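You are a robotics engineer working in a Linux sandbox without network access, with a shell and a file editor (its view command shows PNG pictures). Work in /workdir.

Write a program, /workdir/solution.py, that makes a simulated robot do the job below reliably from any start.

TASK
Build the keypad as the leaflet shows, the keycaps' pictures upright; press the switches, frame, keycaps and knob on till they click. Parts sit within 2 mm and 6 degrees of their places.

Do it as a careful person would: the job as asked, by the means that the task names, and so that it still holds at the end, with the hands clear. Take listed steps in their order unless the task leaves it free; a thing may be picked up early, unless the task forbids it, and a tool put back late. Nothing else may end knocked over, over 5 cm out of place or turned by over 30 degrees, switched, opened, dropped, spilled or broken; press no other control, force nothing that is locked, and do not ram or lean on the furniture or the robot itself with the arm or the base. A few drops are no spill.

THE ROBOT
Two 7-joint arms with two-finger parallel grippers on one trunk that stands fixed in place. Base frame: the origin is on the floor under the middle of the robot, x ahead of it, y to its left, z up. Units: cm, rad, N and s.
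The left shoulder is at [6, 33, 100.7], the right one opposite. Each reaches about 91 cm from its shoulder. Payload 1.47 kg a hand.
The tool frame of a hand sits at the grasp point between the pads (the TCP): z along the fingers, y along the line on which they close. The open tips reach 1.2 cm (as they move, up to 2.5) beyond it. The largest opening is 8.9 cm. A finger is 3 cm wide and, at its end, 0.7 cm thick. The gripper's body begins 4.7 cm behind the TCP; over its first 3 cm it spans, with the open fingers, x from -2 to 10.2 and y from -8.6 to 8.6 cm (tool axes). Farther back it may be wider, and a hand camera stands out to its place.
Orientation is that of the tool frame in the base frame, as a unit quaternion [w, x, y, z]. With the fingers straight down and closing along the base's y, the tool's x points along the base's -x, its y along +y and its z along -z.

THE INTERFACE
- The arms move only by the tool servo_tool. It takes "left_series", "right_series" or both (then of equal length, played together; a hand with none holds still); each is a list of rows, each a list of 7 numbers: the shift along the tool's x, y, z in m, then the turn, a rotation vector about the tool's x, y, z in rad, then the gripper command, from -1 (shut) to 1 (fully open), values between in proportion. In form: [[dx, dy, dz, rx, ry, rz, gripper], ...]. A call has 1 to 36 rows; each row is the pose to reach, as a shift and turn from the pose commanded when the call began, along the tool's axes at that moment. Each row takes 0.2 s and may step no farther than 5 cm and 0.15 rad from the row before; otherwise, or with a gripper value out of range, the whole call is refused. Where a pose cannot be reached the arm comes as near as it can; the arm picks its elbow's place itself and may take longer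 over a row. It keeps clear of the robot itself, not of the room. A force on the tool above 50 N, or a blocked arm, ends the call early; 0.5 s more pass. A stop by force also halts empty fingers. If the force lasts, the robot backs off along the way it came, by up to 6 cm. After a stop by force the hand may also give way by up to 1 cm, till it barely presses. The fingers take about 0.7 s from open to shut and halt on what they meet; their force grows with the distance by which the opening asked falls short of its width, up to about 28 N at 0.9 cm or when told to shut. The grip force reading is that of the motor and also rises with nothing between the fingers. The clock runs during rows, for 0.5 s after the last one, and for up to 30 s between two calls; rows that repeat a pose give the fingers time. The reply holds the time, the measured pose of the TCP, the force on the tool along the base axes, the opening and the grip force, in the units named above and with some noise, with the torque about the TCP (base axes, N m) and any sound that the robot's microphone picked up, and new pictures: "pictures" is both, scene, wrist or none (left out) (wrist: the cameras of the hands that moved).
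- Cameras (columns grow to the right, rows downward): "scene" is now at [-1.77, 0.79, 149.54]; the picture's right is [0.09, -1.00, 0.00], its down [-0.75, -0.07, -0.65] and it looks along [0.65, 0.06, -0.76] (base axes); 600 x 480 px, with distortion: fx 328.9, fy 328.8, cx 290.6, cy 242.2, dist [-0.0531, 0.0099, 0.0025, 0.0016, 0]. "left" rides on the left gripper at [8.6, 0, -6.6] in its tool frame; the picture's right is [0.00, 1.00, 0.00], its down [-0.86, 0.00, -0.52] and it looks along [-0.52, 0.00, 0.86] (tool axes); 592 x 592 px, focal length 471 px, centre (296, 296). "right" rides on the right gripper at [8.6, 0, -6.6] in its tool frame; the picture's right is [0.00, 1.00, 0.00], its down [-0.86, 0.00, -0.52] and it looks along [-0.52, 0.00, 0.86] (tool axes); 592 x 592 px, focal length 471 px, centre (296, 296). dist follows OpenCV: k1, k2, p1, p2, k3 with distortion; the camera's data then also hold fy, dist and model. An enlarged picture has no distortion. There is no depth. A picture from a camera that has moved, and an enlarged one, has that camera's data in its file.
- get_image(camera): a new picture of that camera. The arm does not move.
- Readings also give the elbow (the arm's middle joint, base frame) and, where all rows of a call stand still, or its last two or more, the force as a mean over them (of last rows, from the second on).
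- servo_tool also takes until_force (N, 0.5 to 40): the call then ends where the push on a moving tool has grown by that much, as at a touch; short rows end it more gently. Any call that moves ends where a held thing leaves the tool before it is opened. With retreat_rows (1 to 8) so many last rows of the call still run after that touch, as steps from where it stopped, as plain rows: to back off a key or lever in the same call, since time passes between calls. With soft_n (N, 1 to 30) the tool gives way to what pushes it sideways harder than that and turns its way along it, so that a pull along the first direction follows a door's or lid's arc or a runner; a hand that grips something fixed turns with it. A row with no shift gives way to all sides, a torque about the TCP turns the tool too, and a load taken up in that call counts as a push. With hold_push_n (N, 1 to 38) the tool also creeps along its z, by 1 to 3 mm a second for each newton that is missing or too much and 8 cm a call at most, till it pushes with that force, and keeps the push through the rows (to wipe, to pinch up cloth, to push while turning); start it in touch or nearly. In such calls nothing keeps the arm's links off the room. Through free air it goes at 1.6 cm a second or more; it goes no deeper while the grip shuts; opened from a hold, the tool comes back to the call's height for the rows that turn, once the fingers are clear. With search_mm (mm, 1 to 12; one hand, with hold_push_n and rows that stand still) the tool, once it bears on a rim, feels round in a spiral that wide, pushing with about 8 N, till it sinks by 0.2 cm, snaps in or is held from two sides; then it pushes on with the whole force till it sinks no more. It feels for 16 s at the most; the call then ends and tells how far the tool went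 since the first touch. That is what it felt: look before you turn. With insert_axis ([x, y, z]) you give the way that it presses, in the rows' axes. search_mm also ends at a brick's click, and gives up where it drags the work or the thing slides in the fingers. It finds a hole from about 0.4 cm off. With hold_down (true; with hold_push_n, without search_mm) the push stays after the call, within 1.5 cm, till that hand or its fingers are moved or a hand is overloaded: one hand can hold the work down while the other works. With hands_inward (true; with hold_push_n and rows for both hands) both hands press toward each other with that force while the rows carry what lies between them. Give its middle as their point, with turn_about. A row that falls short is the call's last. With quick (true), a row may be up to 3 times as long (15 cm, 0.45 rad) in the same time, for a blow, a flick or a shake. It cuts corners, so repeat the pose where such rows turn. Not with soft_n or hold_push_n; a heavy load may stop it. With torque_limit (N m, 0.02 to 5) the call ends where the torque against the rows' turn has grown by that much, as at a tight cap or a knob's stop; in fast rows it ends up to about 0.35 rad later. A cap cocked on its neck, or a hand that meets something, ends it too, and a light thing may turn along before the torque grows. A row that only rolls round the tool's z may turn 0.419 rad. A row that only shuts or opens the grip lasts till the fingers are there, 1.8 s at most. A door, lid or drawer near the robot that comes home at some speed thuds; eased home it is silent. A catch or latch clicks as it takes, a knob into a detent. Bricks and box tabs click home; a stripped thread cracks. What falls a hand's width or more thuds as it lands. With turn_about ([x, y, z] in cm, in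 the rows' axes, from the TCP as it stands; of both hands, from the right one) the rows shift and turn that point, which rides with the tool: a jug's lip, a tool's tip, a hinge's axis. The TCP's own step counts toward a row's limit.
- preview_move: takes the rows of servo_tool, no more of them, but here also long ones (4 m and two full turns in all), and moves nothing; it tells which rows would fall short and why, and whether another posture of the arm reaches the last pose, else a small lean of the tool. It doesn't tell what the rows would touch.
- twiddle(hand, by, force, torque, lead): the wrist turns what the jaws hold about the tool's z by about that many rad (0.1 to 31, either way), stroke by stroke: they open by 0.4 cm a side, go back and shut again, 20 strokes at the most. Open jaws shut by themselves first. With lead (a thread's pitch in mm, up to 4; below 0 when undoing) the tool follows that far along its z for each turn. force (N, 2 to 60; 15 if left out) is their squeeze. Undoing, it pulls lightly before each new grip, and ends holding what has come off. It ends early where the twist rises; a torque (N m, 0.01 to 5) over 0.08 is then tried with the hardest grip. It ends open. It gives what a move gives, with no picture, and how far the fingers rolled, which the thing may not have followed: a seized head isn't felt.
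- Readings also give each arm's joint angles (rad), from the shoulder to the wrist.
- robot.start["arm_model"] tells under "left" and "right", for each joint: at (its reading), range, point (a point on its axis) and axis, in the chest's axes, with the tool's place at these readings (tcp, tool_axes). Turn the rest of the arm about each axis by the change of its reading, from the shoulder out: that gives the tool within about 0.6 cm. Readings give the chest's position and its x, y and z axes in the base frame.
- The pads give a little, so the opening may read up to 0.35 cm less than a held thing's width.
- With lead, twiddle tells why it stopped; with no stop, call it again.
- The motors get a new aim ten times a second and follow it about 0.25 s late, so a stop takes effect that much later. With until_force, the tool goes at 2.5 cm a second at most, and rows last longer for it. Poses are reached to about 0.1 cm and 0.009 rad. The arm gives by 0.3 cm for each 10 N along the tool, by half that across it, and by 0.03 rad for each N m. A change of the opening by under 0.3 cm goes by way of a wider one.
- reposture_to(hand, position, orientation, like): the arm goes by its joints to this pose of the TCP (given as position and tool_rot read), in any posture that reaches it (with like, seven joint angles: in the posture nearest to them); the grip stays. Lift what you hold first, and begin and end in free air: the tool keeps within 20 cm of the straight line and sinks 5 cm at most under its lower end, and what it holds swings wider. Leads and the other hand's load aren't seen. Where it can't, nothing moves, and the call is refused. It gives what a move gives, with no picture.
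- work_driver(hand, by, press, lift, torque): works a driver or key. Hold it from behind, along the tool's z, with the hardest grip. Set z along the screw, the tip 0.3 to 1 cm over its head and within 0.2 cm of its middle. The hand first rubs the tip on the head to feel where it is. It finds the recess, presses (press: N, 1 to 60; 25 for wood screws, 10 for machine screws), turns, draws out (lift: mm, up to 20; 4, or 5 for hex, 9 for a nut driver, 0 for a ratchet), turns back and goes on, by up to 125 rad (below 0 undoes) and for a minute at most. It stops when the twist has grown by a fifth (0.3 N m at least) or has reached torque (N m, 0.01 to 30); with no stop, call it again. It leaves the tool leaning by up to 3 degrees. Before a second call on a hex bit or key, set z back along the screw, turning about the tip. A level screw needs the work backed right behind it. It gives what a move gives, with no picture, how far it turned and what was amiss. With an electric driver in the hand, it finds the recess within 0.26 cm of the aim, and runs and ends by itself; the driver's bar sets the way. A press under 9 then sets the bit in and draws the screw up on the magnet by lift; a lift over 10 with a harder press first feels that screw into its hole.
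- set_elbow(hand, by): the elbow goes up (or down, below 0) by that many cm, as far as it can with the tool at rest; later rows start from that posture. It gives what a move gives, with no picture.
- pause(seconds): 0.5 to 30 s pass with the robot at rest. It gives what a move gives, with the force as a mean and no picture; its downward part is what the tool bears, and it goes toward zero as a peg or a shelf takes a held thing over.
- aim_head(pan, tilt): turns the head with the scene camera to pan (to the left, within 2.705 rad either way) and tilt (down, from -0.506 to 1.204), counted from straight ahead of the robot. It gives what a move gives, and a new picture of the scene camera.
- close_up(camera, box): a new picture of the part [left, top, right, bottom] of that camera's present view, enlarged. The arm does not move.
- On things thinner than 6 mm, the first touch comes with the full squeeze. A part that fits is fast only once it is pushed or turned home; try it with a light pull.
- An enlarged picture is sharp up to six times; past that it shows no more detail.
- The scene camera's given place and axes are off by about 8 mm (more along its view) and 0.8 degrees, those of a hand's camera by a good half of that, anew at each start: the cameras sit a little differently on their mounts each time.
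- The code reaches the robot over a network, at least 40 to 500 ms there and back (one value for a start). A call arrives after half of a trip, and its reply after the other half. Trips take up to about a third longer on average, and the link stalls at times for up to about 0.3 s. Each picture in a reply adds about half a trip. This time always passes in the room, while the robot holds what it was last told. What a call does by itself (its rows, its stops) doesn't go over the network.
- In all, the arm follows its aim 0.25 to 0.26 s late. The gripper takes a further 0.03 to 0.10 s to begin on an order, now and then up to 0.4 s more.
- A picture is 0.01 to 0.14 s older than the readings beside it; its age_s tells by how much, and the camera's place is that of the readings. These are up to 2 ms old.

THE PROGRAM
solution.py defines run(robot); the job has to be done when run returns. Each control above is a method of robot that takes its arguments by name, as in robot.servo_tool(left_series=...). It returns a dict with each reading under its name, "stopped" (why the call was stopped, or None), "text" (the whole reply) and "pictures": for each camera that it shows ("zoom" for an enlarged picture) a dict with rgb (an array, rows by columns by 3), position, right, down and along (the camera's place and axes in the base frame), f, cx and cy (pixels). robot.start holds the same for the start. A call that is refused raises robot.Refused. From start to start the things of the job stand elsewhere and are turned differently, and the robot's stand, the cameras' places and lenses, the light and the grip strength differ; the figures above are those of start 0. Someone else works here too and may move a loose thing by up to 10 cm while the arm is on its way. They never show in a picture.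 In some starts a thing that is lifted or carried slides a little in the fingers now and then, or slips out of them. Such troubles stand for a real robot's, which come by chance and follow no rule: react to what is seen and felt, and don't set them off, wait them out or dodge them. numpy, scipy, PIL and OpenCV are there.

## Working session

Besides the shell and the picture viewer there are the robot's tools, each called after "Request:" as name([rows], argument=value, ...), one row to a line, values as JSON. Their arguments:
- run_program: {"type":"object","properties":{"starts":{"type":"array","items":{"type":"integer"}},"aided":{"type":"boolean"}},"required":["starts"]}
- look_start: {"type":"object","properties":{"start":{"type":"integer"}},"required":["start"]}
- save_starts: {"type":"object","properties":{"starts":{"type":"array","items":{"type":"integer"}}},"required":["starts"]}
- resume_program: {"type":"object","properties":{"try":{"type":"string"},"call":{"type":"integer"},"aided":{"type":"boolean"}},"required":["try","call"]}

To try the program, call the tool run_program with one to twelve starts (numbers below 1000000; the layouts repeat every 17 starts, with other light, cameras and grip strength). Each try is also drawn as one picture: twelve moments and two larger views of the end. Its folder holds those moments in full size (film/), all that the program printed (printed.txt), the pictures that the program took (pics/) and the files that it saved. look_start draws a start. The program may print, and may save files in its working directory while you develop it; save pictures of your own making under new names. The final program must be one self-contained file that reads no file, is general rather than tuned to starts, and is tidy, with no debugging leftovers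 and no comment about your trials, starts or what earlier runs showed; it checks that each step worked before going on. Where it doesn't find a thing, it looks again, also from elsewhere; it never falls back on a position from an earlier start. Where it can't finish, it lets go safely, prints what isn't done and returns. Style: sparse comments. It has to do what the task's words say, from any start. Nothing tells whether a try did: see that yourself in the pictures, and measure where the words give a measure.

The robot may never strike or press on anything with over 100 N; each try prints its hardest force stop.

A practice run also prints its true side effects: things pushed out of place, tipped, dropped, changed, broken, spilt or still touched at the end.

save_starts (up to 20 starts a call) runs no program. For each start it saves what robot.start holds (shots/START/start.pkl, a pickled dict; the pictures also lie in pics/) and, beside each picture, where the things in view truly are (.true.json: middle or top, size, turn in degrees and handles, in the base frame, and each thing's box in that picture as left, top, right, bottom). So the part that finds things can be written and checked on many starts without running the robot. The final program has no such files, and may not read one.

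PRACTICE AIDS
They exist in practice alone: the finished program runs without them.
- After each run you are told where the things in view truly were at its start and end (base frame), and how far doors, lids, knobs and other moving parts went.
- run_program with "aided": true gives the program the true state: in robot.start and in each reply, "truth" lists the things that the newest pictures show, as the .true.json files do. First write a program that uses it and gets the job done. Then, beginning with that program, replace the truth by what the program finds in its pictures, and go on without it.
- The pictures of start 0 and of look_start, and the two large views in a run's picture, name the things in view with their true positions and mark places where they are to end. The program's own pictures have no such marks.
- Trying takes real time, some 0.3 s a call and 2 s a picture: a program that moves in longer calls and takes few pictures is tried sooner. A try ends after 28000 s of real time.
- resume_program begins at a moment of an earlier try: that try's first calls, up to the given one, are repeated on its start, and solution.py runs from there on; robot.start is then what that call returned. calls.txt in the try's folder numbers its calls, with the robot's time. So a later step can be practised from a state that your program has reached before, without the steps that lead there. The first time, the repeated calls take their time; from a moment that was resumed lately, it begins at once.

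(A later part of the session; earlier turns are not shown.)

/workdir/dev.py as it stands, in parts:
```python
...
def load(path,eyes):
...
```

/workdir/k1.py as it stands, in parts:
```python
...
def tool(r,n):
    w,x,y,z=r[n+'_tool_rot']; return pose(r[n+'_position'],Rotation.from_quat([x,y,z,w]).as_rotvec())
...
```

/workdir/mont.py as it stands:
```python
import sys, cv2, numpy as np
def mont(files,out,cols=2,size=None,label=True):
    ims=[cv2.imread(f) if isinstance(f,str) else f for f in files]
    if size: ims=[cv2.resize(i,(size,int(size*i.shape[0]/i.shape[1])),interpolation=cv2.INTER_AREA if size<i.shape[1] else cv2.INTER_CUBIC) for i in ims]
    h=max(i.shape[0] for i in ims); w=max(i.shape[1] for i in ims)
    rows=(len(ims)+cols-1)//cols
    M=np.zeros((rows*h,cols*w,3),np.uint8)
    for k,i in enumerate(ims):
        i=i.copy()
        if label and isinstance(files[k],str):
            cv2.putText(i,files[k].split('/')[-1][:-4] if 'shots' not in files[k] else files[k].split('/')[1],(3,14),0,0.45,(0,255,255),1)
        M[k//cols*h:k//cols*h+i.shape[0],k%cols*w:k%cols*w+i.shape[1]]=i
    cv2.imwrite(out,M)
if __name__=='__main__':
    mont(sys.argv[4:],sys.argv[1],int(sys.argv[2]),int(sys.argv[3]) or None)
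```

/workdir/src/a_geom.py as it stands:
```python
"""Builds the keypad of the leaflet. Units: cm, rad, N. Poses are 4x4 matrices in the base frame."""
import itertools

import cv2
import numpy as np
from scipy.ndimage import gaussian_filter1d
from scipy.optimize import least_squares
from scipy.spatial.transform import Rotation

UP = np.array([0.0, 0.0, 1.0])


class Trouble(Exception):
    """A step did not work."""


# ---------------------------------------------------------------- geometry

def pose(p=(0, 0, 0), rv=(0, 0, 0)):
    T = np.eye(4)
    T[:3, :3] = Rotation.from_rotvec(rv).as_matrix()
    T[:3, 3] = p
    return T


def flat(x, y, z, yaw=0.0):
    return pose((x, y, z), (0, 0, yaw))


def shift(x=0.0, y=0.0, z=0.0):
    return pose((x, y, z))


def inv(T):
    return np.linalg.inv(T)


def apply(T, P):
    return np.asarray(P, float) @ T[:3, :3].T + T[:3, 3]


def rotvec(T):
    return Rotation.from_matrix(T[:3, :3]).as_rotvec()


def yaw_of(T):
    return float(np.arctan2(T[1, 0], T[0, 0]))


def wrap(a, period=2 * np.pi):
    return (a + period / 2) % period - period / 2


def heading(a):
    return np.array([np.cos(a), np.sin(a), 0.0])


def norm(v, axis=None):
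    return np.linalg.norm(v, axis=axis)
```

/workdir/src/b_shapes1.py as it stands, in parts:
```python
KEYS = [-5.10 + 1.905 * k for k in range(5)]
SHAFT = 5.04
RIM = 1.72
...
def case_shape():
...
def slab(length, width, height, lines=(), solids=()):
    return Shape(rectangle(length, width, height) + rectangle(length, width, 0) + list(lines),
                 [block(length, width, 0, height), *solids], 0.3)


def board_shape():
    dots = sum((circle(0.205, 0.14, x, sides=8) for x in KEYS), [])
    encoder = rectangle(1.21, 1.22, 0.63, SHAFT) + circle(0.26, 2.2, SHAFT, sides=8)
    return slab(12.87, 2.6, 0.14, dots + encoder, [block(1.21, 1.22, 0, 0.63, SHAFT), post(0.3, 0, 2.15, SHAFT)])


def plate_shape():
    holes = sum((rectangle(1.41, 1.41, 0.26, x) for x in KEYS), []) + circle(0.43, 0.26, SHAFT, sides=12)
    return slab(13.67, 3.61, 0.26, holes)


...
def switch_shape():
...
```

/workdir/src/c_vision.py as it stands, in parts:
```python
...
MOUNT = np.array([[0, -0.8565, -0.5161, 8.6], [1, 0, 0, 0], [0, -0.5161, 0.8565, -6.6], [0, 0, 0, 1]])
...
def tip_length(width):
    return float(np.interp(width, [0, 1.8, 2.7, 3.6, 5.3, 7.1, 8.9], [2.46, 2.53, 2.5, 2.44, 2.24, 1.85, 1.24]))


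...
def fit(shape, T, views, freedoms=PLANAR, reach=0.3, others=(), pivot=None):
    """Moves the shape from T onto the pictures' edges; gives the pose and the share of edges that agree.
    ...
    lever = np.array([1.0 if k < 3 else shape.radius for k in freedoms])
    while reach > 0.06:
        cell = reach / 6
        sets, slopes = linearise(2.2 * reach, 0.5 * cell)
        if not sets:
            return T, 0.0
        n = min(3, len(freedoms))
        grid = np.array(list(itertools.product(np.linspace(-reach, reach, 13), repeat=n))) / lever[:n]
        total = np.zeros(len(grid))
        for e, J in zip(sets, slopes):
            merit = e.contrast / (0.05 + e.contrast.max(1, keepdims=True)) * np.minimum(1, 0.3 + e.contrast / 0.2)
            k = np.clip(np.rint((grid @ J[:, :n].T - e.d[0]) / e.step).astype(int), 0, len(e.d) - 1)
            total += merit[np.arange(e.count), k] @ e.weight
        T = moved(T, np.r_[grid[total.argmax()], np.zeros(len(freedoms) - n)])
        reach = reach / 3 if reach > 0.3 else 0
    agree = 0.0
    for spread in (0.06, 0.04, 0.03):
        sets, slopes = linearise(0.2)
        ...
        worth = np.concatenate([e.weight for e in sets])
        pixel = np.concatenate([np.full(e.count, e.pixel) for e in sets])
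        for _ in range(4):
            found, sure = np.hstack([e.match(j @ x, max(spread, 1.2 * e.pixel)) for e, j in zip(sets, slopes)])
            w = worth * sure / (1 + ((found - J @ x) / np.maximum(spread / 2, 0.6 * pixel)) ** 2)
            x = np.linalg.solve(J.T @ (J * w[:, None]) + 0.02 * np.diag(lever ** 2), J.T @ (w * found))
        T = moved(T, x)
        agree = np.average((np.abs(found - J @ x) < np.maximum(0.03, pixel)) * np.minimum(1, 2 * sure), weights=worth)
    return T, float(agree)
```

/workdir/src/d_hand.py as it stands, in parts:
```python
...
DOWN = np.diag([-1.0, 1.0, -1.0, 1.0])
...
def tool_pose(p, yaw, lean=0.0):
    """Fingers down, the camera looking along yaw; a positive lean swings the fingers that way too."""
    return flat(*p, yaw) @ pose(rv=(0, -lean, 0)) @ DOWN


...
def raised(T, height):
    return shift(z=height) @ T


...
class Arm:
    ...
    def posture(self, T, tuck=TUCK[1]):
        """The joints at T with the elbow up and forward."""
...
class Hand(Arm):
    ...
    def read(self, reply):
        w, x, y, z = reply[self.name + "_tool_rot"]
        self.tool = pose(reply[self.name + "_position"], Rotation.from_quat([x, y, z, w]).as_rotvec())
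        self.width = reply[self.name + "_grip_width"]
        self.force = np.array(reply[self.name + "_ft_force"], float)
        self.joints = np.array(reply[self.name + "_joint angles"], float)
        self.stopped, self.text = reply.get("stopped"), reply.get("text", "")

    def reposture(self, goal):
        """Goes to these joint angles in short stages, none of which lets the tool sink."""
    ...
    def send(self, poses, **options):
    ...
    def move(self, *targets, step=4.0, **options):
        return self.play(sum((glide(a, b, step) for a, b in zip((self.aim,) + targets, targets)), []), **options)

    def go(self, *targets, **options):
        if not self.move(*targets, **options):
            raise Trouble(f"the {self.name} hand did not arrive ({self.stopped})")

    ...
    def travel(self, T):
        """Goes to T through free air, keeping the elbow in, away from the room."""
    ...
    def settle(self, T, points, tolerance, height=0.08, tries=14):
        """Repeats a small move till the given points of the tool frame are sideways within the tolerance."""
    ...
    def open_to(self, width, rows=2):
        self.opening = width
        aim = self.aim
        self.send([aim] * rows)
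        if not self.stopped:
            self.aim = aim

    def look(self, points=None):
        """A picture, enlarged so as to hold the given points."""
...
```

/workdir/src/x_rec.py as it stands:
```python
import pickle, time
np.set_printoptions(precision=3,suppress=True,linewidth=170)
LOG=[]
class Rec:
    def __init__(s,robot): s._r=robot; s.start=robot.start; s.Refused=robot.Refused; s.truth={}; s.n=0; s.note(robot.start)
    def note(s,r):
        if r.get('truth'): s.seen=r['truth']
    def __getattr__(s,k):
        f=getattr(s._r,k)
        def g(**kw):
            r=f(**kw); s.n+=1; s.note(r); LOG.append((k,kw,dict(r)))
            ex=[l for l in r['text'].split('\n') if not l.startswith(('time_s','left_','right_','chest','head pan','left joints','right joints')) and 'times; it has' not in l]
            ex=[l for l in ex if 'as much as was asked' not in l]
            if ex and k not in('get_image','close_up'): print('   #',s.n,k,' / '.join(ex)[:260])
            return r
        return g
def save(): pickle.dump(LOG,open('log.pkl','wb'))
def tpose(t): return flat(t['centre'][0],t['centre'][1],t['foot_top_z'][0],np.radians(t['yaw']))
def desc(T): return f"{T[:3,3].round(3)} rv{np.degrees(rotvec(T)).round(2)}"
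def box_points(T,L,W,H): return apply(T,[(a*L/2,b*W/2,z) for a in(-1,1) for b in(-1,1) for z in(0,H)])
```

Request:
run_program(starts=[0], aided=true)

```text
start 0: the program ran to its end; ended at 147 s after 106 calls; force stops 0; side effects: none; picture: runs/013_start0/film.png
truly, at the start (base frame, cm): keypad case middle [62.7, 7.6, 72.9], turned -57.0 degrees; damping pad middle [54.7, 27.1, 73.9], turned -83.0 degrees; circuit board middle [61.6, 27.9, 74.9], turned -83.0 degrees; brass plate middle [69.1, 28.9, 73.9], turned -83.0 degrees; key switch middle [51.1, 0.9, 72.8], turned -30.0 degrees; keycap middle [76.6, -16.0, 72.6], turned 117.0 degrees; key switch middle [60.3, -8.9, 72.8], turned -7.0 degrees; keycap middle [63.5, -14.2, 72.6], turned 42.0 degrees; key switch middle [81.7, -18.6, 72.8], turned 104.0 degrees; keycap middle [71.7, -15.4, 72.6], turned 127.0 degrees; key switch middle [63.9, -5.9, 72.8], turned -73.0 degrees; keycap middle [55.8, -15.0, 72.6], turned 18.0 degrees; key switch middle [68.1, -9.6, 72.8], turned 114.0 degrees; keycap middle [63.8, -22.0, 72.6], turned 102.0 degrees; top frame middle [77.8, 29.9, 74.2], turned -83.0 degrees; volume knob middle [80.8, -3.7, 72.9], turned -125.0 degrees
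truly, at the end (base frame, cm): keypad case middle [62.7, 7.6, 72.9], turned -57.0 degrees; damping pad middle [51.8, 11.9, 72.1], turned -90.0 degrees; circuit board middle [61.6, 27.9, 74.9], turned -83.0 degrees; brass plate middle [62.0, 41.9, 72.1], turned -91.0 degrees; key switch middle [51.1, 0.9, 72.8], turned -30.0 degrees; keycap middle [76.6, -16.0, 72.6], turned 117.0 degrees; key switch middle [60.3, -8.9, 72.8], turned -7.0 degrees; keycap middle [63.5, -14.2, 72.6], turned 42.0 degrees; key switch middle [81.7, -18.6, 72.8], turned 104.0 degrees; keycap middle [71.7, -15.4, 72.6], turned 127.0 degrees; key switch middle [63.9, -5.9, 72.8], turned -73.0 degrees; keycap middle [55.8, -15.0, 72.6], turned 18.0 degrees; key switch middle [68.1, -9.6, 72.8], turned 114.0 degrees; keycap middle [63.8, -22.0, 72.6], turned 102.0 degrees; top frame middle [77.8, 29.9, 74.2], turned -83.0 degrees; volume knob middle [80.8, -3.7, 72.9], turned -125.0 degrees
[ 1.005  0.229 -1.206  1.831  0.223  1.237 -2.506] [ 1.742  0.363 -1.672  1.817  0.372  1.382 -2.251]
>> damping pad 0.1 0.3 0 width 2.55 [-0.6 -0.4  2.2] [-0.8 -0.3  3. ] 8.6 [-0.028 -0.128 -0.015] rv[-0.   -0.16 -0.1 ]
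   truth [('damping pad', [51.5, 11.9, 73.3], -91.0, 0, [73.2, 73.5])]
>> damping pad 0.1 0.3 1 width 2.54 [-0.2  0.   1.3] [-1.1  0.4  2.9] 8.0 [-0.021 -0.023  0.025] rv[-0.    0.    0.15]
   truth [('damping pad', [51.5, 11.8, 73.3], -90.0, 0, [73.1, 73.4])]
>> damping pad 0.4 0.3 0 width 2.4 [-3.6  0.4  8.5] [-2.6  0.3  8.9] 7.0 [-0.021 -0.207 -0.035] rv[ 0.16 -0.   -0.11]
   # 44 servo_tool stopped in row 5 (left hand): the held thing left the tool; the commanded pose is now the measured one
>> damping pad 0.4 0.6 0 width 2.57 [-1.3 -0.1  7.6] [-3.   0.4  9.6] 16.1 [0.014 0.027 0.005] rv[ 0.16 -0.    0.06]
   truth [('damping pad', [51.7, 11.8, 73.0], -90.0, 0, [72.9, 73.2])]
>> brass plate 0.1 0.3 0 width 3.6 [1.7 0.  1.3] [ 0.  -0.4  5.1] 6.1 [ 0.018 -0.045 -0.011] rv[-0.    0.   -0.03]
   truth [('brass plate', [62.0, 41.8, 73.3], -90.0, 0, [73.1, 73.4])]
>> brass plate 0.1 0.3 1 width 3.62 [-1.  -0.4  2. ] [-0.4  1.5  2.4] 7.9 [-0.024 -0.098 -0.011] rv[-0.    0.    0.13]
   truth [('brass plate', [62.0, 41.9, 73.3], -90.0, 0, [73.2, 73.5])]
>> brass plate 0.4 0.3 0 width 3.57 [-2.2 -0.6  6.4] [-3.2 -1.1  8.2] 10.1 [-0.028 -0.075 -0.001] rv[-0.    0.   -0.14]
   truth [('brass plate', [62.1, 41.8, 73.0], -90.0, 0, [72.8, 73.1])]
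>> brass plate 0.4 0.6 0 width 3.61 [-1.9 -0.1  6.8] [-1.8 -0.4  8.4] 15.6 [ 0.135 -0.081 -0.001] rv[ 0.16 -0.    0.32]
   truth [('brass plate', [62.2, 41.9, 73.0], -91.0, 0, [72.8, 73.1])]
```

```bash
cd /workdir; cat > expc.py <<'E'
def run(robot):
    robot=Rec(robot)
    try: main(robot)
    finally: save()
def setup(robot):
    global L,R,show,CASE
    L=Hand(robot,'left'); R=Hand(robot,'right')
    L.mount=MOUNT@pose([-0.161,-0.241,0.358],[-0.0078,-0.0026,0.0027]); R.mount=MOUNT@pose([-0.118,0.291,0.211],[0.009,0.001,0])
    def show(*n,near=None): print('   truth',[(t['name'],t['centre'],t['yaw'],t['tilt'],t['foot_top_z']) for t in robot.seen if t['name'] in n and (near is None or norm(np.array(t['centre'][:2])-near[:2,3])<7)])
    CASE=case_shape()
def pick(L,sh,T,dims,G,w,sq=0.7):
    L.opening=w+1.4
    L.go(raised(L.aim,max(0,82-L.aim[2,3]))); L.travel(raised(T@G,7)); L.go(raised(T@G,4))
    v=L.look(box_points(T,*dims)); T,a=fit(sh,T,[v],reach=0.5); print('found',desc(T),a)
    L.go(T@G,step=1.5); ok=L.settle(T@G,[(0,0,2.5)],0.1,0.06)
    H=inv(L.tool)@T
    L.open_to(w-sq,3); print('width',L.width); L.go(raised(L.aim,4),step=1.5)
    return H
def relook(L,sh,H,Tc,placed,dims=None):
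    v=L.look(); v2=L.look(box_points(L.tool@H,*dims)) if dims else v
    Th,a=fit(sh,L.tool@H,[v2],(0,1,5,2,4),0.2); print('in hand',desc(inv(L.tool@H)@Th),a); H=inv(L.tool)@Th
    Tc,a=fit(CASE,Tc,[v],others=[(sh,Th)]+[(s,Tc@P) for s,P in placed]); print('case',desc(Tc),a)
    return H,Tc
E
cat > exp.py <<'E'
def main(robot):
    setup(robot)
    Tc=flat(62.72,7.62,72,np.radians(-56.8)); placed=[(slab(12.76,2.54,0.2),shift(z=0.51))]
    L.go(raised(L.aim,14)); L.reposture(L.posture(tool_pose((58,20,92),np.pi/2)))
    sh=board_shape(); T=flat(61.6,27.9,73.8,np.radians(-83))
    H=pick(L,sh,T,(12.87,2.6,2.2),tool_pose((SHAFT-0.6,0,tip_length(1.2)+0.22),0),1.21)
    L.travel(raised(Tc@inv(H),6)); H,Tc=relook(L,sh,H,Tc,placed)
    G=Tc@shift(z=1.35)@inv(H); L.go(raised(G,1),step=1.5); L.go(raised(G,0.5)); print(L.settle(raised(G,0.5),apply(H,[(-6.4,0,0),(6.4,0,0)]),0.04)); 
    L.move(G,step=0.2,until_force=3); print(desc(inv(Tc)@L.tool@H),L.force,L.stopped); L.look(); show('circuit board')
    L.open_to(1.9); L.go(raised(L.aim,4),step=1.5); v=L.look(); show('circuit board','keypad case')
    placed.append((sh,shift(z=0.71)))
    sh=plate_shape(); T=flat(69.1,28.9,73.8,np.radians(-83))
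    H=pick(L,sh,T,(13.67,3.61,0.26),tool_pose((0,0,tip_length(3.6)-0.12),np.pi),3.61)
    L.travel(raised(Tc@inv(H),6)); H,Tc=relook(L,sh,H,Tc,placed)
    G=Tc@shift(z=RIM+0.2)@inv(H); L.go(raised(G,1.3),step=1.5); print(L.settle(raised(G,1.3),apply(H,[(-6.4,0,0),(6.4,0,0)]),0.05)); L.go(G,step=0.5)
    print(L.settle(G,apply(H,[(-6.4,0,0),(6.4,0,0)]),0.03,0.05),desc(inv(Tc)@L.tool@H))
    L.open_to(4.3); L.go(raised(L.aim,4),step=1.5); v=L.look(); show('brass plate','keypad case')
    T,a=fit(sh,Tc@shift(z=1.45),[v],(0,1,5,2,4),0.2,others=[(CASE,Tc)]); print('seated',desc(inv(Tc)@T),a); print(robot.n)
    placed.append((sh,shift(z=1.45)))
    sh=switch_shape()
    for k,(x,y,yaw) in enumerate(((51.1,0.9,-30),(60.3,-8.9,-7),(63.9,-5.9,-73))):
        T=flat(x,y,72,wrap(np.radians(yaw+45),np.pi/2)-np.pi*0.75)
        H=pick(L,sh,T,(2.4,2.4,1.6),tool_pose((0.7,0,tip_length(1.56)+0.6),np.pi),1.565)
        S=Tc@shift(KEYS[k],0,0); L.travel(raised(S@inv(H),6)); L.go(raised(S@inv(H),3)); H,Tc=relook(L,sh,H,Tc,placed,(2.4,2.4,1.6))
        S=Tc@shift(KEYS[k],0,1.22); G=S@inv(H)
        L.go(raised(G,0.7),step=1); print(L.settle(raised(G,0.7),[H[:3,3]],0.025),robot.n)
        for f in (3,8,14):
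            L.move(raised(G,-0.5),step=0.1,until_force=f); print(f,desc(inv(S)@L.tool@H),L.force); 
        L.look(); show('key switch',near=Tc)
        L.open_to(2.4); L.go(raised(L.aim,3),step=1.5); L.open_to(0); P=S@tool_pose((0,0,2.46+1.61),np.pi/2+np.pi)
        P=S@tool_pose((0.8,0,2.46+1.61),np.pi)
        L.go(raised(P,0.6))
        for f in (2,6,12,20): L.move(raised(P,-1.2),step=0.1,until_force=f); print('press',f,desc(inv(S)@L.tool@DOWN@shift(z=-2.46)),L.force)
        L.go(raised(L.aim,4)); L.look(); show('key switch',near=Tc); placed.append((sh,shift(KEYS[k],0,1.22)))
E
cat b0.sh; sed -i 's/exp.py/expc.py exp.py/' b0.sh; sh b0.sh
```

```text
cat src/a_geom.py src/b_shapes0.py src/b_shapes1.py src/c_vision.py src/d_hand.py src/x_rec.py exp.py > solution.py
```

Request:
resume_program(try="runs/009_start0", call=48, aided=true)

```text
start 0: the program crashed; ended at 135 s after 47 calls; force stops 0; side effects: none; picture: runs/014_start0/film.png
truly, at the start (base frame, cm): keypad case middle [62.7, 7.6, 72.9], turned -57.0 degrees; damping pad middle [54.7, 27.1, 73.9], turned -83.0 degrees; circuit board middle [61.6, 27.9, 74.9], turned -83.0 degrees; brass plate middle [69.1, 28.9, 73.9], turned -83.0 degrees; key switch middle [51.1, 0.9, 72.8], turned -30.0 degrees; keycap middle [76.6, -16.0, 72.6], turned 117.0 degrees; key switch middle [60.3, -8.9, 72.8], turned -7.0 degrees; keycap middle [63.5, -14.2, 72.6], turned 42.0 degrees; key switch middle [81.7, -18.6, 72.8], turned 104.0 degrees; keycap middle [71.7, -15.4, 72.6], turned 127.0 degrees; key switch middle [63.9, -5.9, 72.8], turned -73.0 degrees; keycap middle [55.8, -15.0, 72.6], turned 18.0 degrees; key switch middle [68.1, -9.6, 72.8], turned 114.0 degrees; keycap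 middle [63.8, -22.0, 72.6], turned 102.0 degrees; top frame middle [77.8, 29.9, 74.2], turned -83.0 degrees; volume knob middle [80.8, -3.7, 72.9], turned -125.0 degrees
truly, at the end (base frame, cm): keypad case middle [62.7, 7.6, 72.9], turned -57.0 degrees; damping pad middle [62.8, 7.6, 72.6], turned -57.0 degrees; circuit board middle [62.6, 7.9, 74.2], turned -57.0 degrees; brass plate middle [62.8, 7.6, 74.6], turned -57.0 degrees; key switch middle [51.1, 0.9, 72.8], turned -30.0 degrees; keycap middle [76.6, -16.0, 72.6], turned 117.0 degrees; key switch middle [60.3, -8.9, 72.8], turned -7.0 degrees; keycap middle [63.5, -14.2, 72.6], turned 42.0 degrees; key switch middle [81.7, -18.6, 72.8], turned 104.0 degrees; keycap middle [71.7, -15.4, 72.6], turned 127.0 degrees; key switch middle [63.9, -5.9, 72.8], turned -73.0 degrees; keycap middle [55.8, -15.0, 72.6], turned 18.0 degrees; key switch middle [68.1, -9.6, 72.8], turned 114.0 degrees; keycap middle [63.8, -22.0, 72.6], turned 102.0 degrees; top frame middle [77.8, 29.9, 74.2], turned -83.0 degrees; volume knob middle [80.8, -3.7, 72.9], turned -125.0 degrees
found [61.626 27.939 73.8  ] rv[  0.     0.   -82.99] 0.9857834104833931
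width 1.2
in hand [-0.041  0.027 -0.06 ] rv[ 0.   -0.33  0.2 ] 0.9677283533594825
case [62.562  7.875 72.   ] rv[  0.     0.   -56.89] 0.9859846764662135
True
[-0.09  -0.004  1.253] rv[0.04 0.09 0.  ] [ 0.2  1.4 -0.4] None
   truth [('circuit board', [62.5, 8.0, 74.5], -57.0, 1, [73.3, 75.7])]
   truth [('keypad case', [62.7, 7.6, 72.9], -57.0, 0, [72.0, 73.7]), ('circuit board', [62.5, 7.9, 74.2], -57.0, 3, [72.7, 75.7])]
found [69.053 28.849 73.8  ] rv[  0.     0.   -83.06] 0.9888682745825603
width 3.62
in hand [-0.02   0.028 -0.007] rv[ 0.    0.31 -0.07] 0.9137502944757862
case [62.745  7.632 72.   ] rv[  0.     0.   -56.97] 0.8430222390621521
True
True [-0.017 -0.009  1.953] rv[ 0.08 -0.03 -0.02]
Traceback (most recent call last):
  File "solution.py", line 615, in run
    try: main(robot)
         ~~~~^^^^^^^
  File "solution.py", line 652, in main
    L.open_to(4.3); L.go(raised(L.aim,4),step=1.5); v=L.look(); show('brass plate','keypad case')
                    ~~~~^^^^^^^^^^^^^^^^^^^^^^^^^^
  File "solution.py", line 537, in go
    raise Trouble(f"the {self.name} hand did not arrive ({self.stopped})")
<run_path>.Trouble: the left hand did not arrive (None)
```

```bash
cd /workdir && python3 - <<'E'
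import pickle
L=pickle.load(open('/workdir/runs/014_start0/log.pkl','rb'))
for k,kw,r in L[-5:]:
    if 'left_position' in r: print(k,r['left_position'],r['left_tool_rot'],r['left_ft_force'],r['left_grip_width'],r['left_grip_force'],r['left_joint angles'],r['time_s'])
import numpy as np
print(np.round(L[-1][1]['left_series'],4))
E
ls runs/014_start0/pics/*.png; python3 mont.py v/a.png 3 592 $(ls runs/014_start0/pics/*.png | tail -6)
```

```text
servo_tool [62.82, 7.6, 76.36] [0.001, 0.879, -0.477, 0.002] [1.9, -1.9, 10.8] 3.62 16.1 [1.047, 1.002, -0.874, 1.496, 0.846, 1.047, -1.031] 129.4
servo_tool [62.81, 7.61, 76.31] [0.001, 0.879, -0.477, 0.002] [3.0, -1.9, 11.8] 3.62 16.2 [1.047, 1.004, -0.874, 1.497, 0.848, 1.045, -1.033] 130.7
servo_tool [62.72, 7.65, 76.28] [0.001, 0.879, -0.477, 0.002] [3.0, -0.7, 12.5] 3.62 15.8 [1.049, 1.002, -0.874, 1.503, 0.848, 1.042, -1.035] 131.8
servo_tool [62.7, 7.66, 76.27] [0.001, 0.879, -0.477, 0.001] [0.4, -0.4, 0.8] 4.33 0.0 [1.047, 0.998, -0.871, 1.504, 0.843, 1.04, -1.033] 133.5
servo_tool [62.33, 7.79, 79.25] [0.005, 0.878, -0.478, -0.004] [-0.3, 0.7, 0.2] 4.33 0.0 [1.058, 0.941, -0.892, 1.51, 0.798, 1.093, -1.016] 135.3
[[ 0.      0.     -0.0067 -0.      0.      0.     -0.0315]
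 [ 0.0001  0.     -0.02   -0.      0.      0.     -0.0315]
 [ 0.0001  0.     -0.0333 -0.      0.      0.     -0.0315]
 [ 0.0002  0.     -0.04   -0.      0.      0.     -0.0315]
 [ 0.0002  0.     -0.04   -0.      0.      0.     -0.0315]
 [ 0.0002  0.     -0.04   -0.      0.      0.     -0.0315]]
runs/014_start0/pics/074_zoom.png
runs/014_start0/pics/081_left.png
runs/014_start0/pics/085_left.png
runs/014_start0/pics/089_left.png
runs/014_start0/pics/095_zoom.png
runs/014_start0/pics/103_left.png
```

View /workdir/v/a.png

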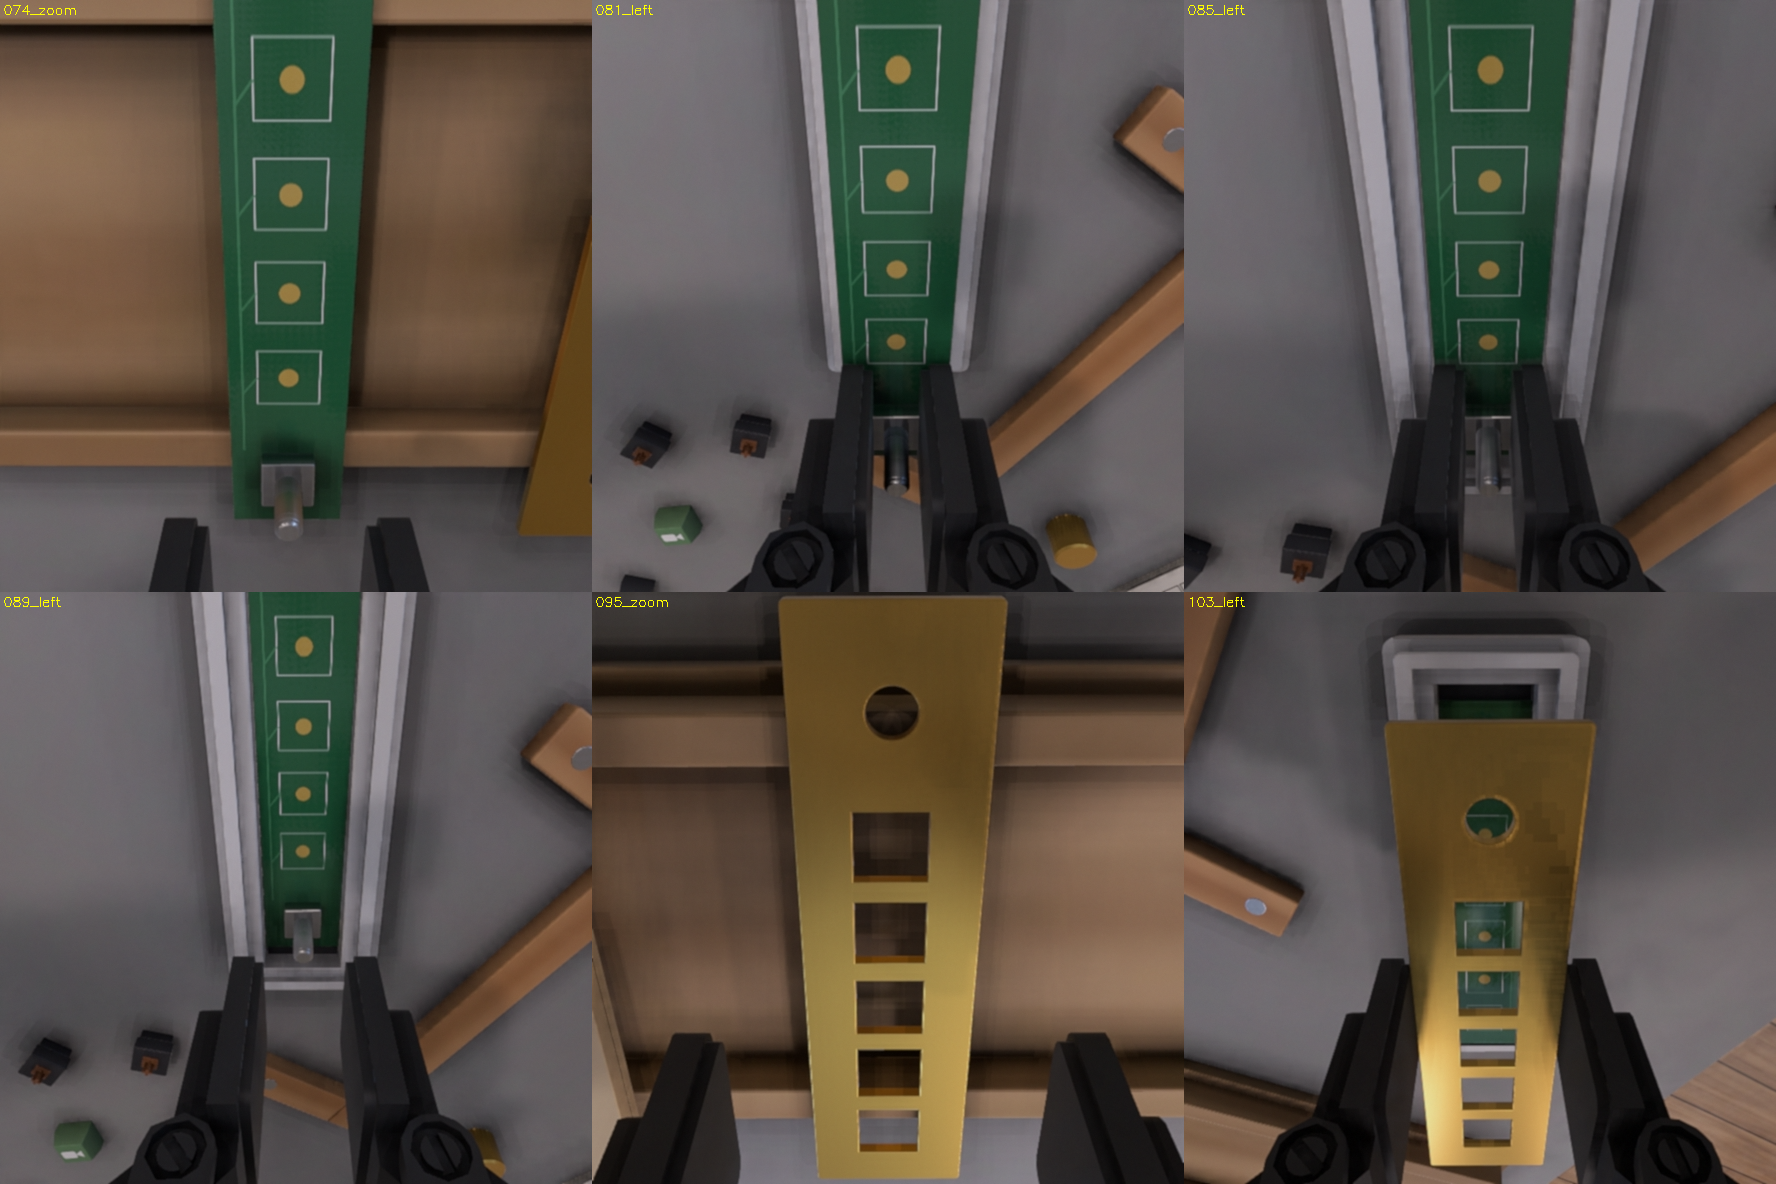

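```bash
cd /workdir && tail -3 runs/014_start0/calls.txt; cp exp.py exp3.py; cat > exp.py <<'E'
def main(robot):
    setup(robot); print(desc(L.tool),L.joints)
    for i in range(3): L.read(robot.pause(seconds=0.5)); print(desc(L.tool),L.joints)
    L.aim=L.tool
    L.send([L.aim]*2); print(desc(L.tool),L.joints)
    print(L.text)
E
sh b0.sh
```

```text
93 131.8 s servo_tool
94 133.5 s servo_tool
95 135.3 s servo_tool
```

Request:
resume_program(try="runs/014_start0", call=95, aided=true)

```text
start 0: the program ran to its end; ended at 140 s after 4 calls; force stops 0; side effects: none; picture: runs/015_start0/film.png
truly, at the start (base frame, cm): keypad case middle [62.7, 7.6, 72.9], turned -57.0 degrees; damping pad middle [54.7, 27.1, 73.9], turned -83.0 degrees; circuit board middle [61.6, 27.9, 74.9], turned -83.0 degrees; brass plate middle [69.1, 28.9, 73.9], turned -83.0 degrees; key switch middle [51.1, 0.9, 72.8], turned -30.0 degrees; keycap middle [76.6, -16.0, 72.6], turned 117.0 degrees; key switch middle [60.3, -8.9, 72.8], turned -7.0 degrees; keycap middle [63.5, -14.2, 72.6], turned 42.0 degrees; key switch middle [81.7, -18.6, 72.8], turned 104.0 degrees; keycap middle [71.7, -15.4, 72.6], turned 127.0 degrees; key switch middle [63.9, -5.9, 72.8], turned -73.0 degrees; keycap middle [55.8, -15.0, 72.6], turned 18.0 degrees; key switch middle [68.1, -9.6, 72.8], turned 114.0 degrees; keycap middle [63.8, -22.0, 72.6], turned 102.0 degrees; top frame middle [77.8, 29.9, 74.2], turned -83.0 degrees; volume knob middle [80.8, -3.7, 72.9], turned -125.0 degrees
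truly, at the end (base frame, cm): keypad case middle [62.7, 7.6, 72.9], turned -57.0 degrees; damping pad middle [62.8, 7.6, 72.6], turned -57.0 degrees; circuit board middle [62.7, 7.8, 74.2], turned -57.0 degrees; brass plate middle [62.7, 7.7, 73.7], turned -57.0 degrees; key switch middle [51.1, 0.9, 72.8], turned -30.0 degrees; keycap middle [76.6, -16.0, 72.6], turned 117.0 degrees; key switch middle [60.3, -8.9, 72.8], turned -7.0 degrees; keycap middle [63.5, -14.2, 72.6], turned 42.0 degrees; key switch middle [81.7, -18.6, 72.8], turned 104.0 degrees; keycap middle [71.7, -15.4, 72.6], turned 127.0 degrees; key switch middle [63.9, -5.9, 72.8], turned -73.0 degrees; keycap middle [55.8, -15.0, 72.6], turned 18.0 degrees; key switch middle [68.1, -9.6, 72.8], turned 114.0 degrees; keycap middle [63.8, -22.0, 72.6], turned 102.0 degrees; top frame middle [77.8, 29.9, 74.2], turned -83.0 degrees; volume knob middle [80.8, -3.7, 72.9], turned -125.0 degrees
[62.35  7.82 79.25] rv[158.08 -85.6   -1.08] [ 1.058  0.944 -0.894  1.501  0.794  1.1   -1.009]
[62.34  7.82 79.24] rv[158.08 -85.6   -1.08] [ 1.058  0.946 -0.894  1.501  0.794  1.1   -1.009]
[62.34  7.81 79.24] rv[158.08 -85.6   -1.08] [ 1.058  0.946 -0.894  1.501  0.794  1.1   -1.009]
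[62.34  7.81 79.24] rv[158.08 -85.6   -1.08] [ 1.058  0.946 -0.894  1.501  0.794  1.1   -1.009]
[62.34  7.81 79.24] rv[158.08 -85.6   -1.08] [ 1.058  0.946 -0.894  1.501  0.794  1.1   -1.009]
time_s: 140.0
left_position: [62.34, 7.81, 79.24]
left_tool_rot: [0.002, 0.879, -0.476, -0.006]
left_ft_force: [0.0, -0.4, 0.4]
left_mean force: [-0.03, 0.46, -0.04]
left_ft_torque: [-0.03, 0.0, -0.02]
left_grip_width: 4.31
left_grip_force: 0.0
left_joint angles: [1.058, 0.946, -0.894, 1.501, 0.794, 1.1, -1.009]
left_elbow: [22.25, 12.55, 115.37]
right_position: [45.98, -21.93, 103.95]
right_tool_rot: [-0.002, 0.435, 0.9, -0.001]
right_ft_force: [0.5, 0.2, -0.7]
right_mean force: [-0.11, 0.16, 0.19]
right_ft_torque: [0.0, 0.02, 0.02]
right_grip_width: 8.88
right_grip_force: 0.2
right_joint angles: [2.166, 0.485, -2.121, 2.039, 0.414, 1.393, -2.33]
right_elbow: [3.41, -21.02, 127.78]
left joints allow a turn about the tool's z of: [2.967, -4.189]
chest position: [-0.01, -0.0, 100.7]
chest axes: [[1.0, 0.0, 0.0], [0.0, 1.0, 0.0], [0.0, 0.0, 1.0]]
head pan, tilt: [0.094, 0.857]
```

```bash
cd /workdir && python3 - <<'E'
import pickle
L=pickle.load(open('/workdir/runs/014_start0/log.pkl','rb'))
print(L[-1][2]['text']); print({k:v for k,v in L[-1][2].items() if k not in('text','truth','pictures') and not k.startswith(('left_','right_'))})
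import numpy as np
for k,kw,r in L[-5:-1]: print(np.round(kw['left_series'],4)[-1],len(kw['left_series']))
E
cat > exp.py <<'E'
def main(robot):
    setup(robot); print(desc(L.tool),L.joints)
    rows=[[0,0,-0.0067,0,0,0,-0.0315],[0,0,-0.02,0,0,0,-0.0315],[0,0,-0.0333,0,0,0,-0.0315]]+[[0,0,-0.04,0,0,0,-0.0315]]*3
    print(robot.preview_move(left_series=rows)['text'])
    L.read(robot.servo_tool(left_series=rows,pictures='both')); print(desc(L.tool),L.joints); show('brass plate')
    L.read(robot.servo_tool(left_series=rows,pictures='both')); print(desc(L.tool),L.joints); show('brass plate')
E
sh b0.sh
```

```text
time_s: 135.3
left_position: [62.33, 7.79, 79.25]
left_tool_rot: [0.005, 0.878, -0.478, -0.004]
left_ft_force: [-0.3, 0.7, 0.2]
left_mean force: [0.12, -0.32, 0.2]
left_ft_torque: [-0.03, 0.0, 0.0]
left_grip_width: 4.33
left_grip_force: 0.0
left_joint angles: [1.058, 0.941, -0.892, 1.51, 0.798, 1.093, -1.016]
left_elbow: [22.05, 13.06, 115.16]
right_position: [45.98, -21.94, 103.95]
right_tool_rot: [-0.002, 0.435, 0.9, -0.001]
right_ft_force: [0.6, -0.3, 0.1]
right_mean force: [-0.06, -0.15, -0.4]
right_ft_torque: [0.01, 0.01, 0.01]
right_grip_width: 8.88
right_grip_force: 0.1
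right_joint angles: [2.166, 0.485, -2.121, 2.039, 0.415, 1.393, -2.33]
right_elbow: [3.41, -21.02, 127.78]
left joints allow a turn about the tool's z of: [2.967, -4.189]
chest position: [-0.01, -0.0, 100.7]
chest axes: [[1.0, 0.0, 0.0], [0.0, 1.0, 0.0], [0.0, 0.0, 1.0]]
head pan, tilt: [0.094, 0.857]
{'stopped': None, 'time_s': 135.3, "left joints allow a turn about the tool's z of": [2.967, -4.189], 'chest position': [-0.01, -0.0, 100.7], 'chest axes': [[1.0, 0.0, 0.0], [0.0, 1.0, 0.0], [0.0, 0.0, 1.0]], 'head pan, tilt': [0.094, 0.857]}
[-5.000e-04  2.000e-04  1.200e-03 -2.700e-03 -2.200e-03  6.000e-04
 -3.446e-01] 3
[-4.000e-04  2.000e-04  5.000e-04 -7.000e-04 -3.000e-04 -2.000e-04
 -3.446e-01] 3
[-3.000e-04  2.000e-04  3.000e-04 -7.000e-04 -3.000e-04 -2.000e-04
 -3.446e-01] 3
[-0.      0.      0.      0.      0.     -0.     -0.0315] 2
```

Request:
resume_program(try="runs/014_start0", call=94, aided=true)

```text
start 0: the program ran to its end; ended at 138 s after 3 calls; force stops 0; side effects: none; picture: runs/016_start0/film.png
truly, at the start (base frame, cm): keypad case middle [62.7, 7.6, 72.9], turned -57.0 degrees; damping pad middle [54.7, 27.1, 73.9], turned -83.0 degrees; circuit board middle [61.6, 27.9, 74.9], turned -83.0 degrees; brass plate middle [69.1, 28.9, 73.9], turned -83.0 degrees; key switch middle [51.1, 0.9, 72.8], turned -30.0 degrees; keycap middle [76.6, -16.0, 72.6], turned 117.0 degrees; key switch middle [60.3, -8.9, 72.8], turned -7.0 degrees; keycap middle [63.5, -14.2, 72.6], turned 42.0 degrees; key switch middle [81.7, -18.6, 72.8], turned 104.0 degrees; keycap middle [71.7, -15.4, 72.6], turned 127.0 degrees; key switch middle [63.9, -5.9, 72.8], turned -73.0 degrees; keycap middle [55.8, -15.0, 72.6], turned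 18.0 degrees; key switch middle [68.1, -9.6, 72.8], turned 114.0 degrees; keycap middle [63.8, -22.0, 72.6], turned 102.0 degrees; top frame middle [77.8, 29.9, 74.2], turned -83.0 degrees; volume knob middle [80.8, -3.7, 72.9], turned -125.0 degrees
truly, at the end (base frame, cm): keypad case middle [62.7, 7.6, 72.9], turned -57.0 degrees; circuit board middle [62.7, 7.8, 74.2], turned -57.0 degrees; brass plate middle [62.7, 7.7, 73.7], turned -57.0 degrees; key switch middle [51.1, 0.9, 72.8], turned -30.0 degrees; keycap middle [76.6, -16.0, 72.6], turned 117.0 degrees; key switch middle [60.3, -8.9, 72.8], turned -7.0 degrees; keycap middle [63.5, -14.2, 72.6], turned 42.0 degrees; key switch middle [81.7, -18.6, 72.8], turned 104.0 degrees; keycap middle [71.7, -15.4, 72.6], turned 127.0 degrees; key switch middle [63.9, -5.9, 72.8], turned -73.0 degrees; keycap middle [55.8, -15.0, 72.6], turned 18.0 degrees; key switch middle [68.1, -9.6, 72.8], turned 114.0 degrees; keycap middle [63.8, -22.0, 72.6], turned 102.0 degrees; top frame middle [77.8, 29.9, 74.2], turned -83.0 degrees; volume knob middle [80.8, -3.7, 72.9], turned -125.0 degrees; parts rest middle [66.6, 28.6, 72.9], turned -83.0 degrees
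[62.74  7.65 76.29] rv[157.7  -86.31   0.54] [ 1.047  0.997 -0.869  1.504  0.846  1.037 -1.04 ]
   # 1 preview_move every row is in reach
every row is in reach
[62.36  7.85 79.23] rv[157.98 -85.55  -1.26] [ 1.056  0.944 -0.894  1.503  0.794  1.1   -1.011]
   truth [('brass plate', [62.7, 7.7, 73.7], -57.0, 1, [73.5, 73.9])]
[62.54  7.85 83.22] rv[157.98 -85.55  -1.26] [ 1.072  0.901 -0.944  1.475  0.763  1.176 -0.993]
   truth [('brass plate', [62.7, 7.7, 73.7], -57.0, 1, [73.5, 73.9])]
```

```bash
cd /workdir
python3 - <<'E'
s=open('src/c_vision.py').read()
s=s.replace('''        total = np.zeros(len(grid))
''','''        total = -0.015 * sum(e.weight.sum() for e in sets) * ((grid * lever[:n] / reach) ** 2).sum(1)
''')
s=s.replace('''    return T, float(agree)
''','''    weakest = np.linalg.eigvalsh((J / lever).T @ (J / lever * w[:, None]))[0] if len(freedoms) <= 3 else \\
        np.linalg.eigvalsh((J / lever)[:, :3].T @ ((J / lever)[:, :3] * w[:, None]))[0]
    return T, float(agree * min(1, weakest / 2))
''').replace('''    weakest = np.linalg.eigvalsh((J / lever).T @ (J / lever * w[:, None]))[0] if len(freedoms) <= 3 else \\
        np.linalg.eigvalsh((J / lever)[:, :3].T @ ((J / lever)[:, :3] * w[:, None]))[0]
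''','''    J = (J / lever)[:, :3]
    weakest = np.linalg.eigvalsh(J.T @ (J * w[:, None]))[0]
''')
open('src/c_vision.py','w').write(s)
s=open('src/d_hand.py').read()
s=s.replace('''        if not self.move(*targets, **options):
            raise''','''        if not self.move(*targets, **options) and (self.stopped or not self.move(targets[-1], **options)):
            raise''')
open('src/d_hand.py','w').write(s)
s=open('exp3.py').read()
s=s.replace("L.travel(raised(Tc@inv(H),6)); H,Tc=relook(L,sh,H,Tc,placed)\n    G=Tc@shift(z=1.35)@inv(H); L.go(raised(G,1),step=1.5)","L.travel(Tc@shift(-3,-6,7)@inv(H)); H,Tc=relook(L,sh,H,Tc,placed)\n    G=Tc@shift(z=1.35)@inv(H); L.go(raised(G,4),raised(G,1),step=1.5)")
s=s.replace("L.travel(raised(Tc@inv(H),6)); H,Tc=relook(L,sh,H,Tc,placed)\n    G=Tc@shift(z=RIM+0.2)@inv(H); L.go(raised(G,1.3),step=1.5)","L.travel(Tc@shift(0,-6,7)@inv(H)); H,Tc=relook(L,sh,H,Tc,placed)\n    G=Tc@shift(z=RIM+0.2)@inv(H); L.go(raised(G,4),raised(G,1.3),step=1.5)")
open('exp.py','w').write(s)
E
sh b0.sh
```

```text
(no output)
```

Request:
resume_program(try="runs/009_start0", call=48, aided=true)

```text
start 0: the program ran to its end; ended at 320 s after 173 calls; force stops 0; side effects: none; picture: runs/017_start0/film.png
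truly, at the start (base frame, cm): keypad case middle [62.7, 7.6, 72.9], turned -57.0 degrees; damping pad middle [54.7, 27.1, 73.9], turned -83.0 degrees; circuit board middle [61.6, 27.9, 74.9], turned -83.0 degrees; brass plate middle [69.1, 28.9, 73.9], turned -83.0 degrees; key switch middle [51.1, 0.9, 72.8], turned -30.0 degrees; keycap middle [76.6, -16.0, 72.6], turned 117.0 degrees; key switch middle [60.3, -8.9, 72.8], turned -7.0 degrees; keycap middle [63.5, -14.2, 72.6], turned 42.0 degrees; key switch middle [81.7, -18.6, 72.8], turned 104.0 degrees; keycap middle [71.7, -15.4, 72.6], turned 127.0 degrees; key switch middle [63.9, -5.9, 72.8], turned -73.0 degrees; keycap middle [55.8, -15.0, 72.6], turned 18.0 degrees; key switch middle [68.1, -9.6, 72.8], turned 114.0 degrees; keycap middle [63.8, -22.0, 72.6], turned 102.0 degrees; top frame middle [77.8, 29.9, 74.2], turned -83.0 degrees; volume knob middle [80.8, -3.7, 72.9], turned -125.0 degrees
truly, at the end (base frame, cm): keypad case middle [62.7, 7.7, 72.9], turned -57.0 degrees; circuit board middle [62.7, 7.7, 73.9], turned -57.0 degrees; brass plate middle [62.7, 7.7, 73.6], turned -57.0 degrees; key switch middle [59.9, 12.0, 74.0], turned 33.0 degrees; keycap middle [76.6, -16.0, 72.6], turned 117.0 degrees; key switch middle [60.9, 10.4, 74.0], turned 33.0 degrees; keycap middle [63.5, -14.2, 72.6], turned 42.0 degrees; key switch middle [81.7, -18.6, 72.8], turned 104.0 degrees; keycap middle [71.7, -15.4, 72.6], turned 127.0 degrees; key switch middle [62.1, 8.6, 74.3], turned 34.0 degrees; keycap middle [55.8, -15.0, 72.6], turned 18.0 degrees; key switch middle [68.1, -9.6, 72.8], turned 114.0 degrees; keycap middle [63.8, -22.0, 72.6], turned 102.0 degrees; top frame middle [77.8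, 29.9, 74.2], turned -83.0 degrees; volume knob middle [80.8, -3.7, 72.9], turned -125.0 degrees; parts rest middle [66.6, 28.6, 72.9], turned -83.0 degrees
ch', [59.8, 11.9, 74.1], 33.0, 4, [73.2, 74.9])]
press 2 [ 0.821 -0.007  1.64 ] rv[  -0.16   -0.09 -179.98] [-0.9 -0.6  1.1]
press 6 [0.909 0.054 1.64 ] rv[  -0.16   -0.09 -179.98] [-0.4  0.5  0.7]
press 12 [0.811 0.039 1.58 ] rv[  0.01  -0.4  179.92] [-0.8 -0.1  1.9]
press 20 [ 0.944 -0.029  1.58 ] rv[   0.16    0.09 -179.92] [ 0.8 -1.   2.1]
   truth [('key switch', [59.9, 12.0, 74.0], 33.0, 0, [73.2, 74.8])]
found [60.268 -8.921 72.   ] rv[ -0.    -0.   -96.79] 0.9296192191206921
width 1.54
in hand [ 0.391 -0.008  0.452] rv[ 0.01 -2.33  0.76] 0.7192449394287476
case [62.841  7.422 72.   ] rv[  0.     0.   -56.73] 0.9667409301690915
False 118
3 [ 0.05  -0.012  0.683] rv[ 0.17 -0.34 -0.04] [ 0.   0.4 -0.7]
8 [0.061 0.005 0.683] rv[ 0.17 -0.34 -0.04] [-0.6 -0.7  0.4]
   # 121 servo_tool heard: snap
14 [0.038 0.021 0.435] rv[-0.19 -0.14 -0.04] [-0.6 -0.5  0.6]
   truth [('key switch', [59.9, 12.0, 74.0], 33.0, 0, [73.2, 74.8]), ('key switch', [60.9, 10.4, 74.0], 33.0, 2, [73.2, 74.9])]
press 2 [0.836 0.051 1.59 ] rv[  0.89  -0.13 179.75] [ 0.1 -0.6  1. ]
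press 6 [0.805 0.009 1.59 ] rv[ -0.09   0.16 179.85] [-0.7 -0.2  1.3]
press 12 [0.813 0.004 1.58 ] rv[   0.09   -0.16 -179.74] [0.  1.4 0.5]
press 20 [0.806 0.006 1.57 ] rv[  0.16   0.09 179.85] [-0.7  0.3  1.9]
   truth [('key switch', [59.9, 12.0, 74.0], 33.0, 0, [73.2, 74.8]), ('key switch', [60.9, 10.4, 74.0], 33.0, 0, [73.2, 74.8])]
found [63.98  -5.873 72.   ] rv[  -0.     -0.   -162.57] 0.9462821307115754
width 1.54
in hand [0.513 0.103 0.53 ] rv[-0.   -1.95  0.09] 0.7483911101829334
case [62.665  7.704 72.   ] rv[  0.     0.   -56.79] 0.9366498168793841
False 158
3 [0.108 0.039 0.829] rv[-0.04 -0.05 -0.05] [-0.6 -0.2  1.6]
8 [0.148 0.12  0.839] rv[-0.04 -0.05 -0.05] [-1.1  0.1  1.5]
14 [0.425 0.135 0.486] rv[ 0.44 -0.7  -0.12] [ 0.8 -0.7 14.8]
   truth [('key switch', [59.8, 12.0, 74.0], 33.0, 0, [73.2, 74.8]), ('key switch', [60.9, 10.4, 74.0], 33.0, 1, [73.2, 74.9]), ('key switch', [62.0, 8.8, 74.3], 33.0, 17, [73.3, 75.3])]
press 2 [ 0.903 -0.082  1.87 ] rv[  -0.39   -0.41 -179.67] [ 0.3 -0.7  1.9]
press 6 [ 0.883 -0.016  1.85 ] rv[  -0.01    0.4  -179.67] [0.3 0.5 1.3]
press 12 [ 0.864 -0.074  1.84 ] rv[ -0.     0.   179.92] [-1.4  0.   2.3]
press 20 [0.943 0.007 1.83 ] rv[ -0.56  -0.1  179.92] [-0.3  1.4  1.6]
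   truth [('key switch', [59.9, 12.0, 74.0], 33.0, 0, [73.2, 74.8]), ('key switch', [60.9, 10.4, 74.0], 33.0, 1, [73.2, 74.9]), ('key switch', [62.1, 8.6, 74.3], 34.0, 18, [73.3, 75.3])]
```

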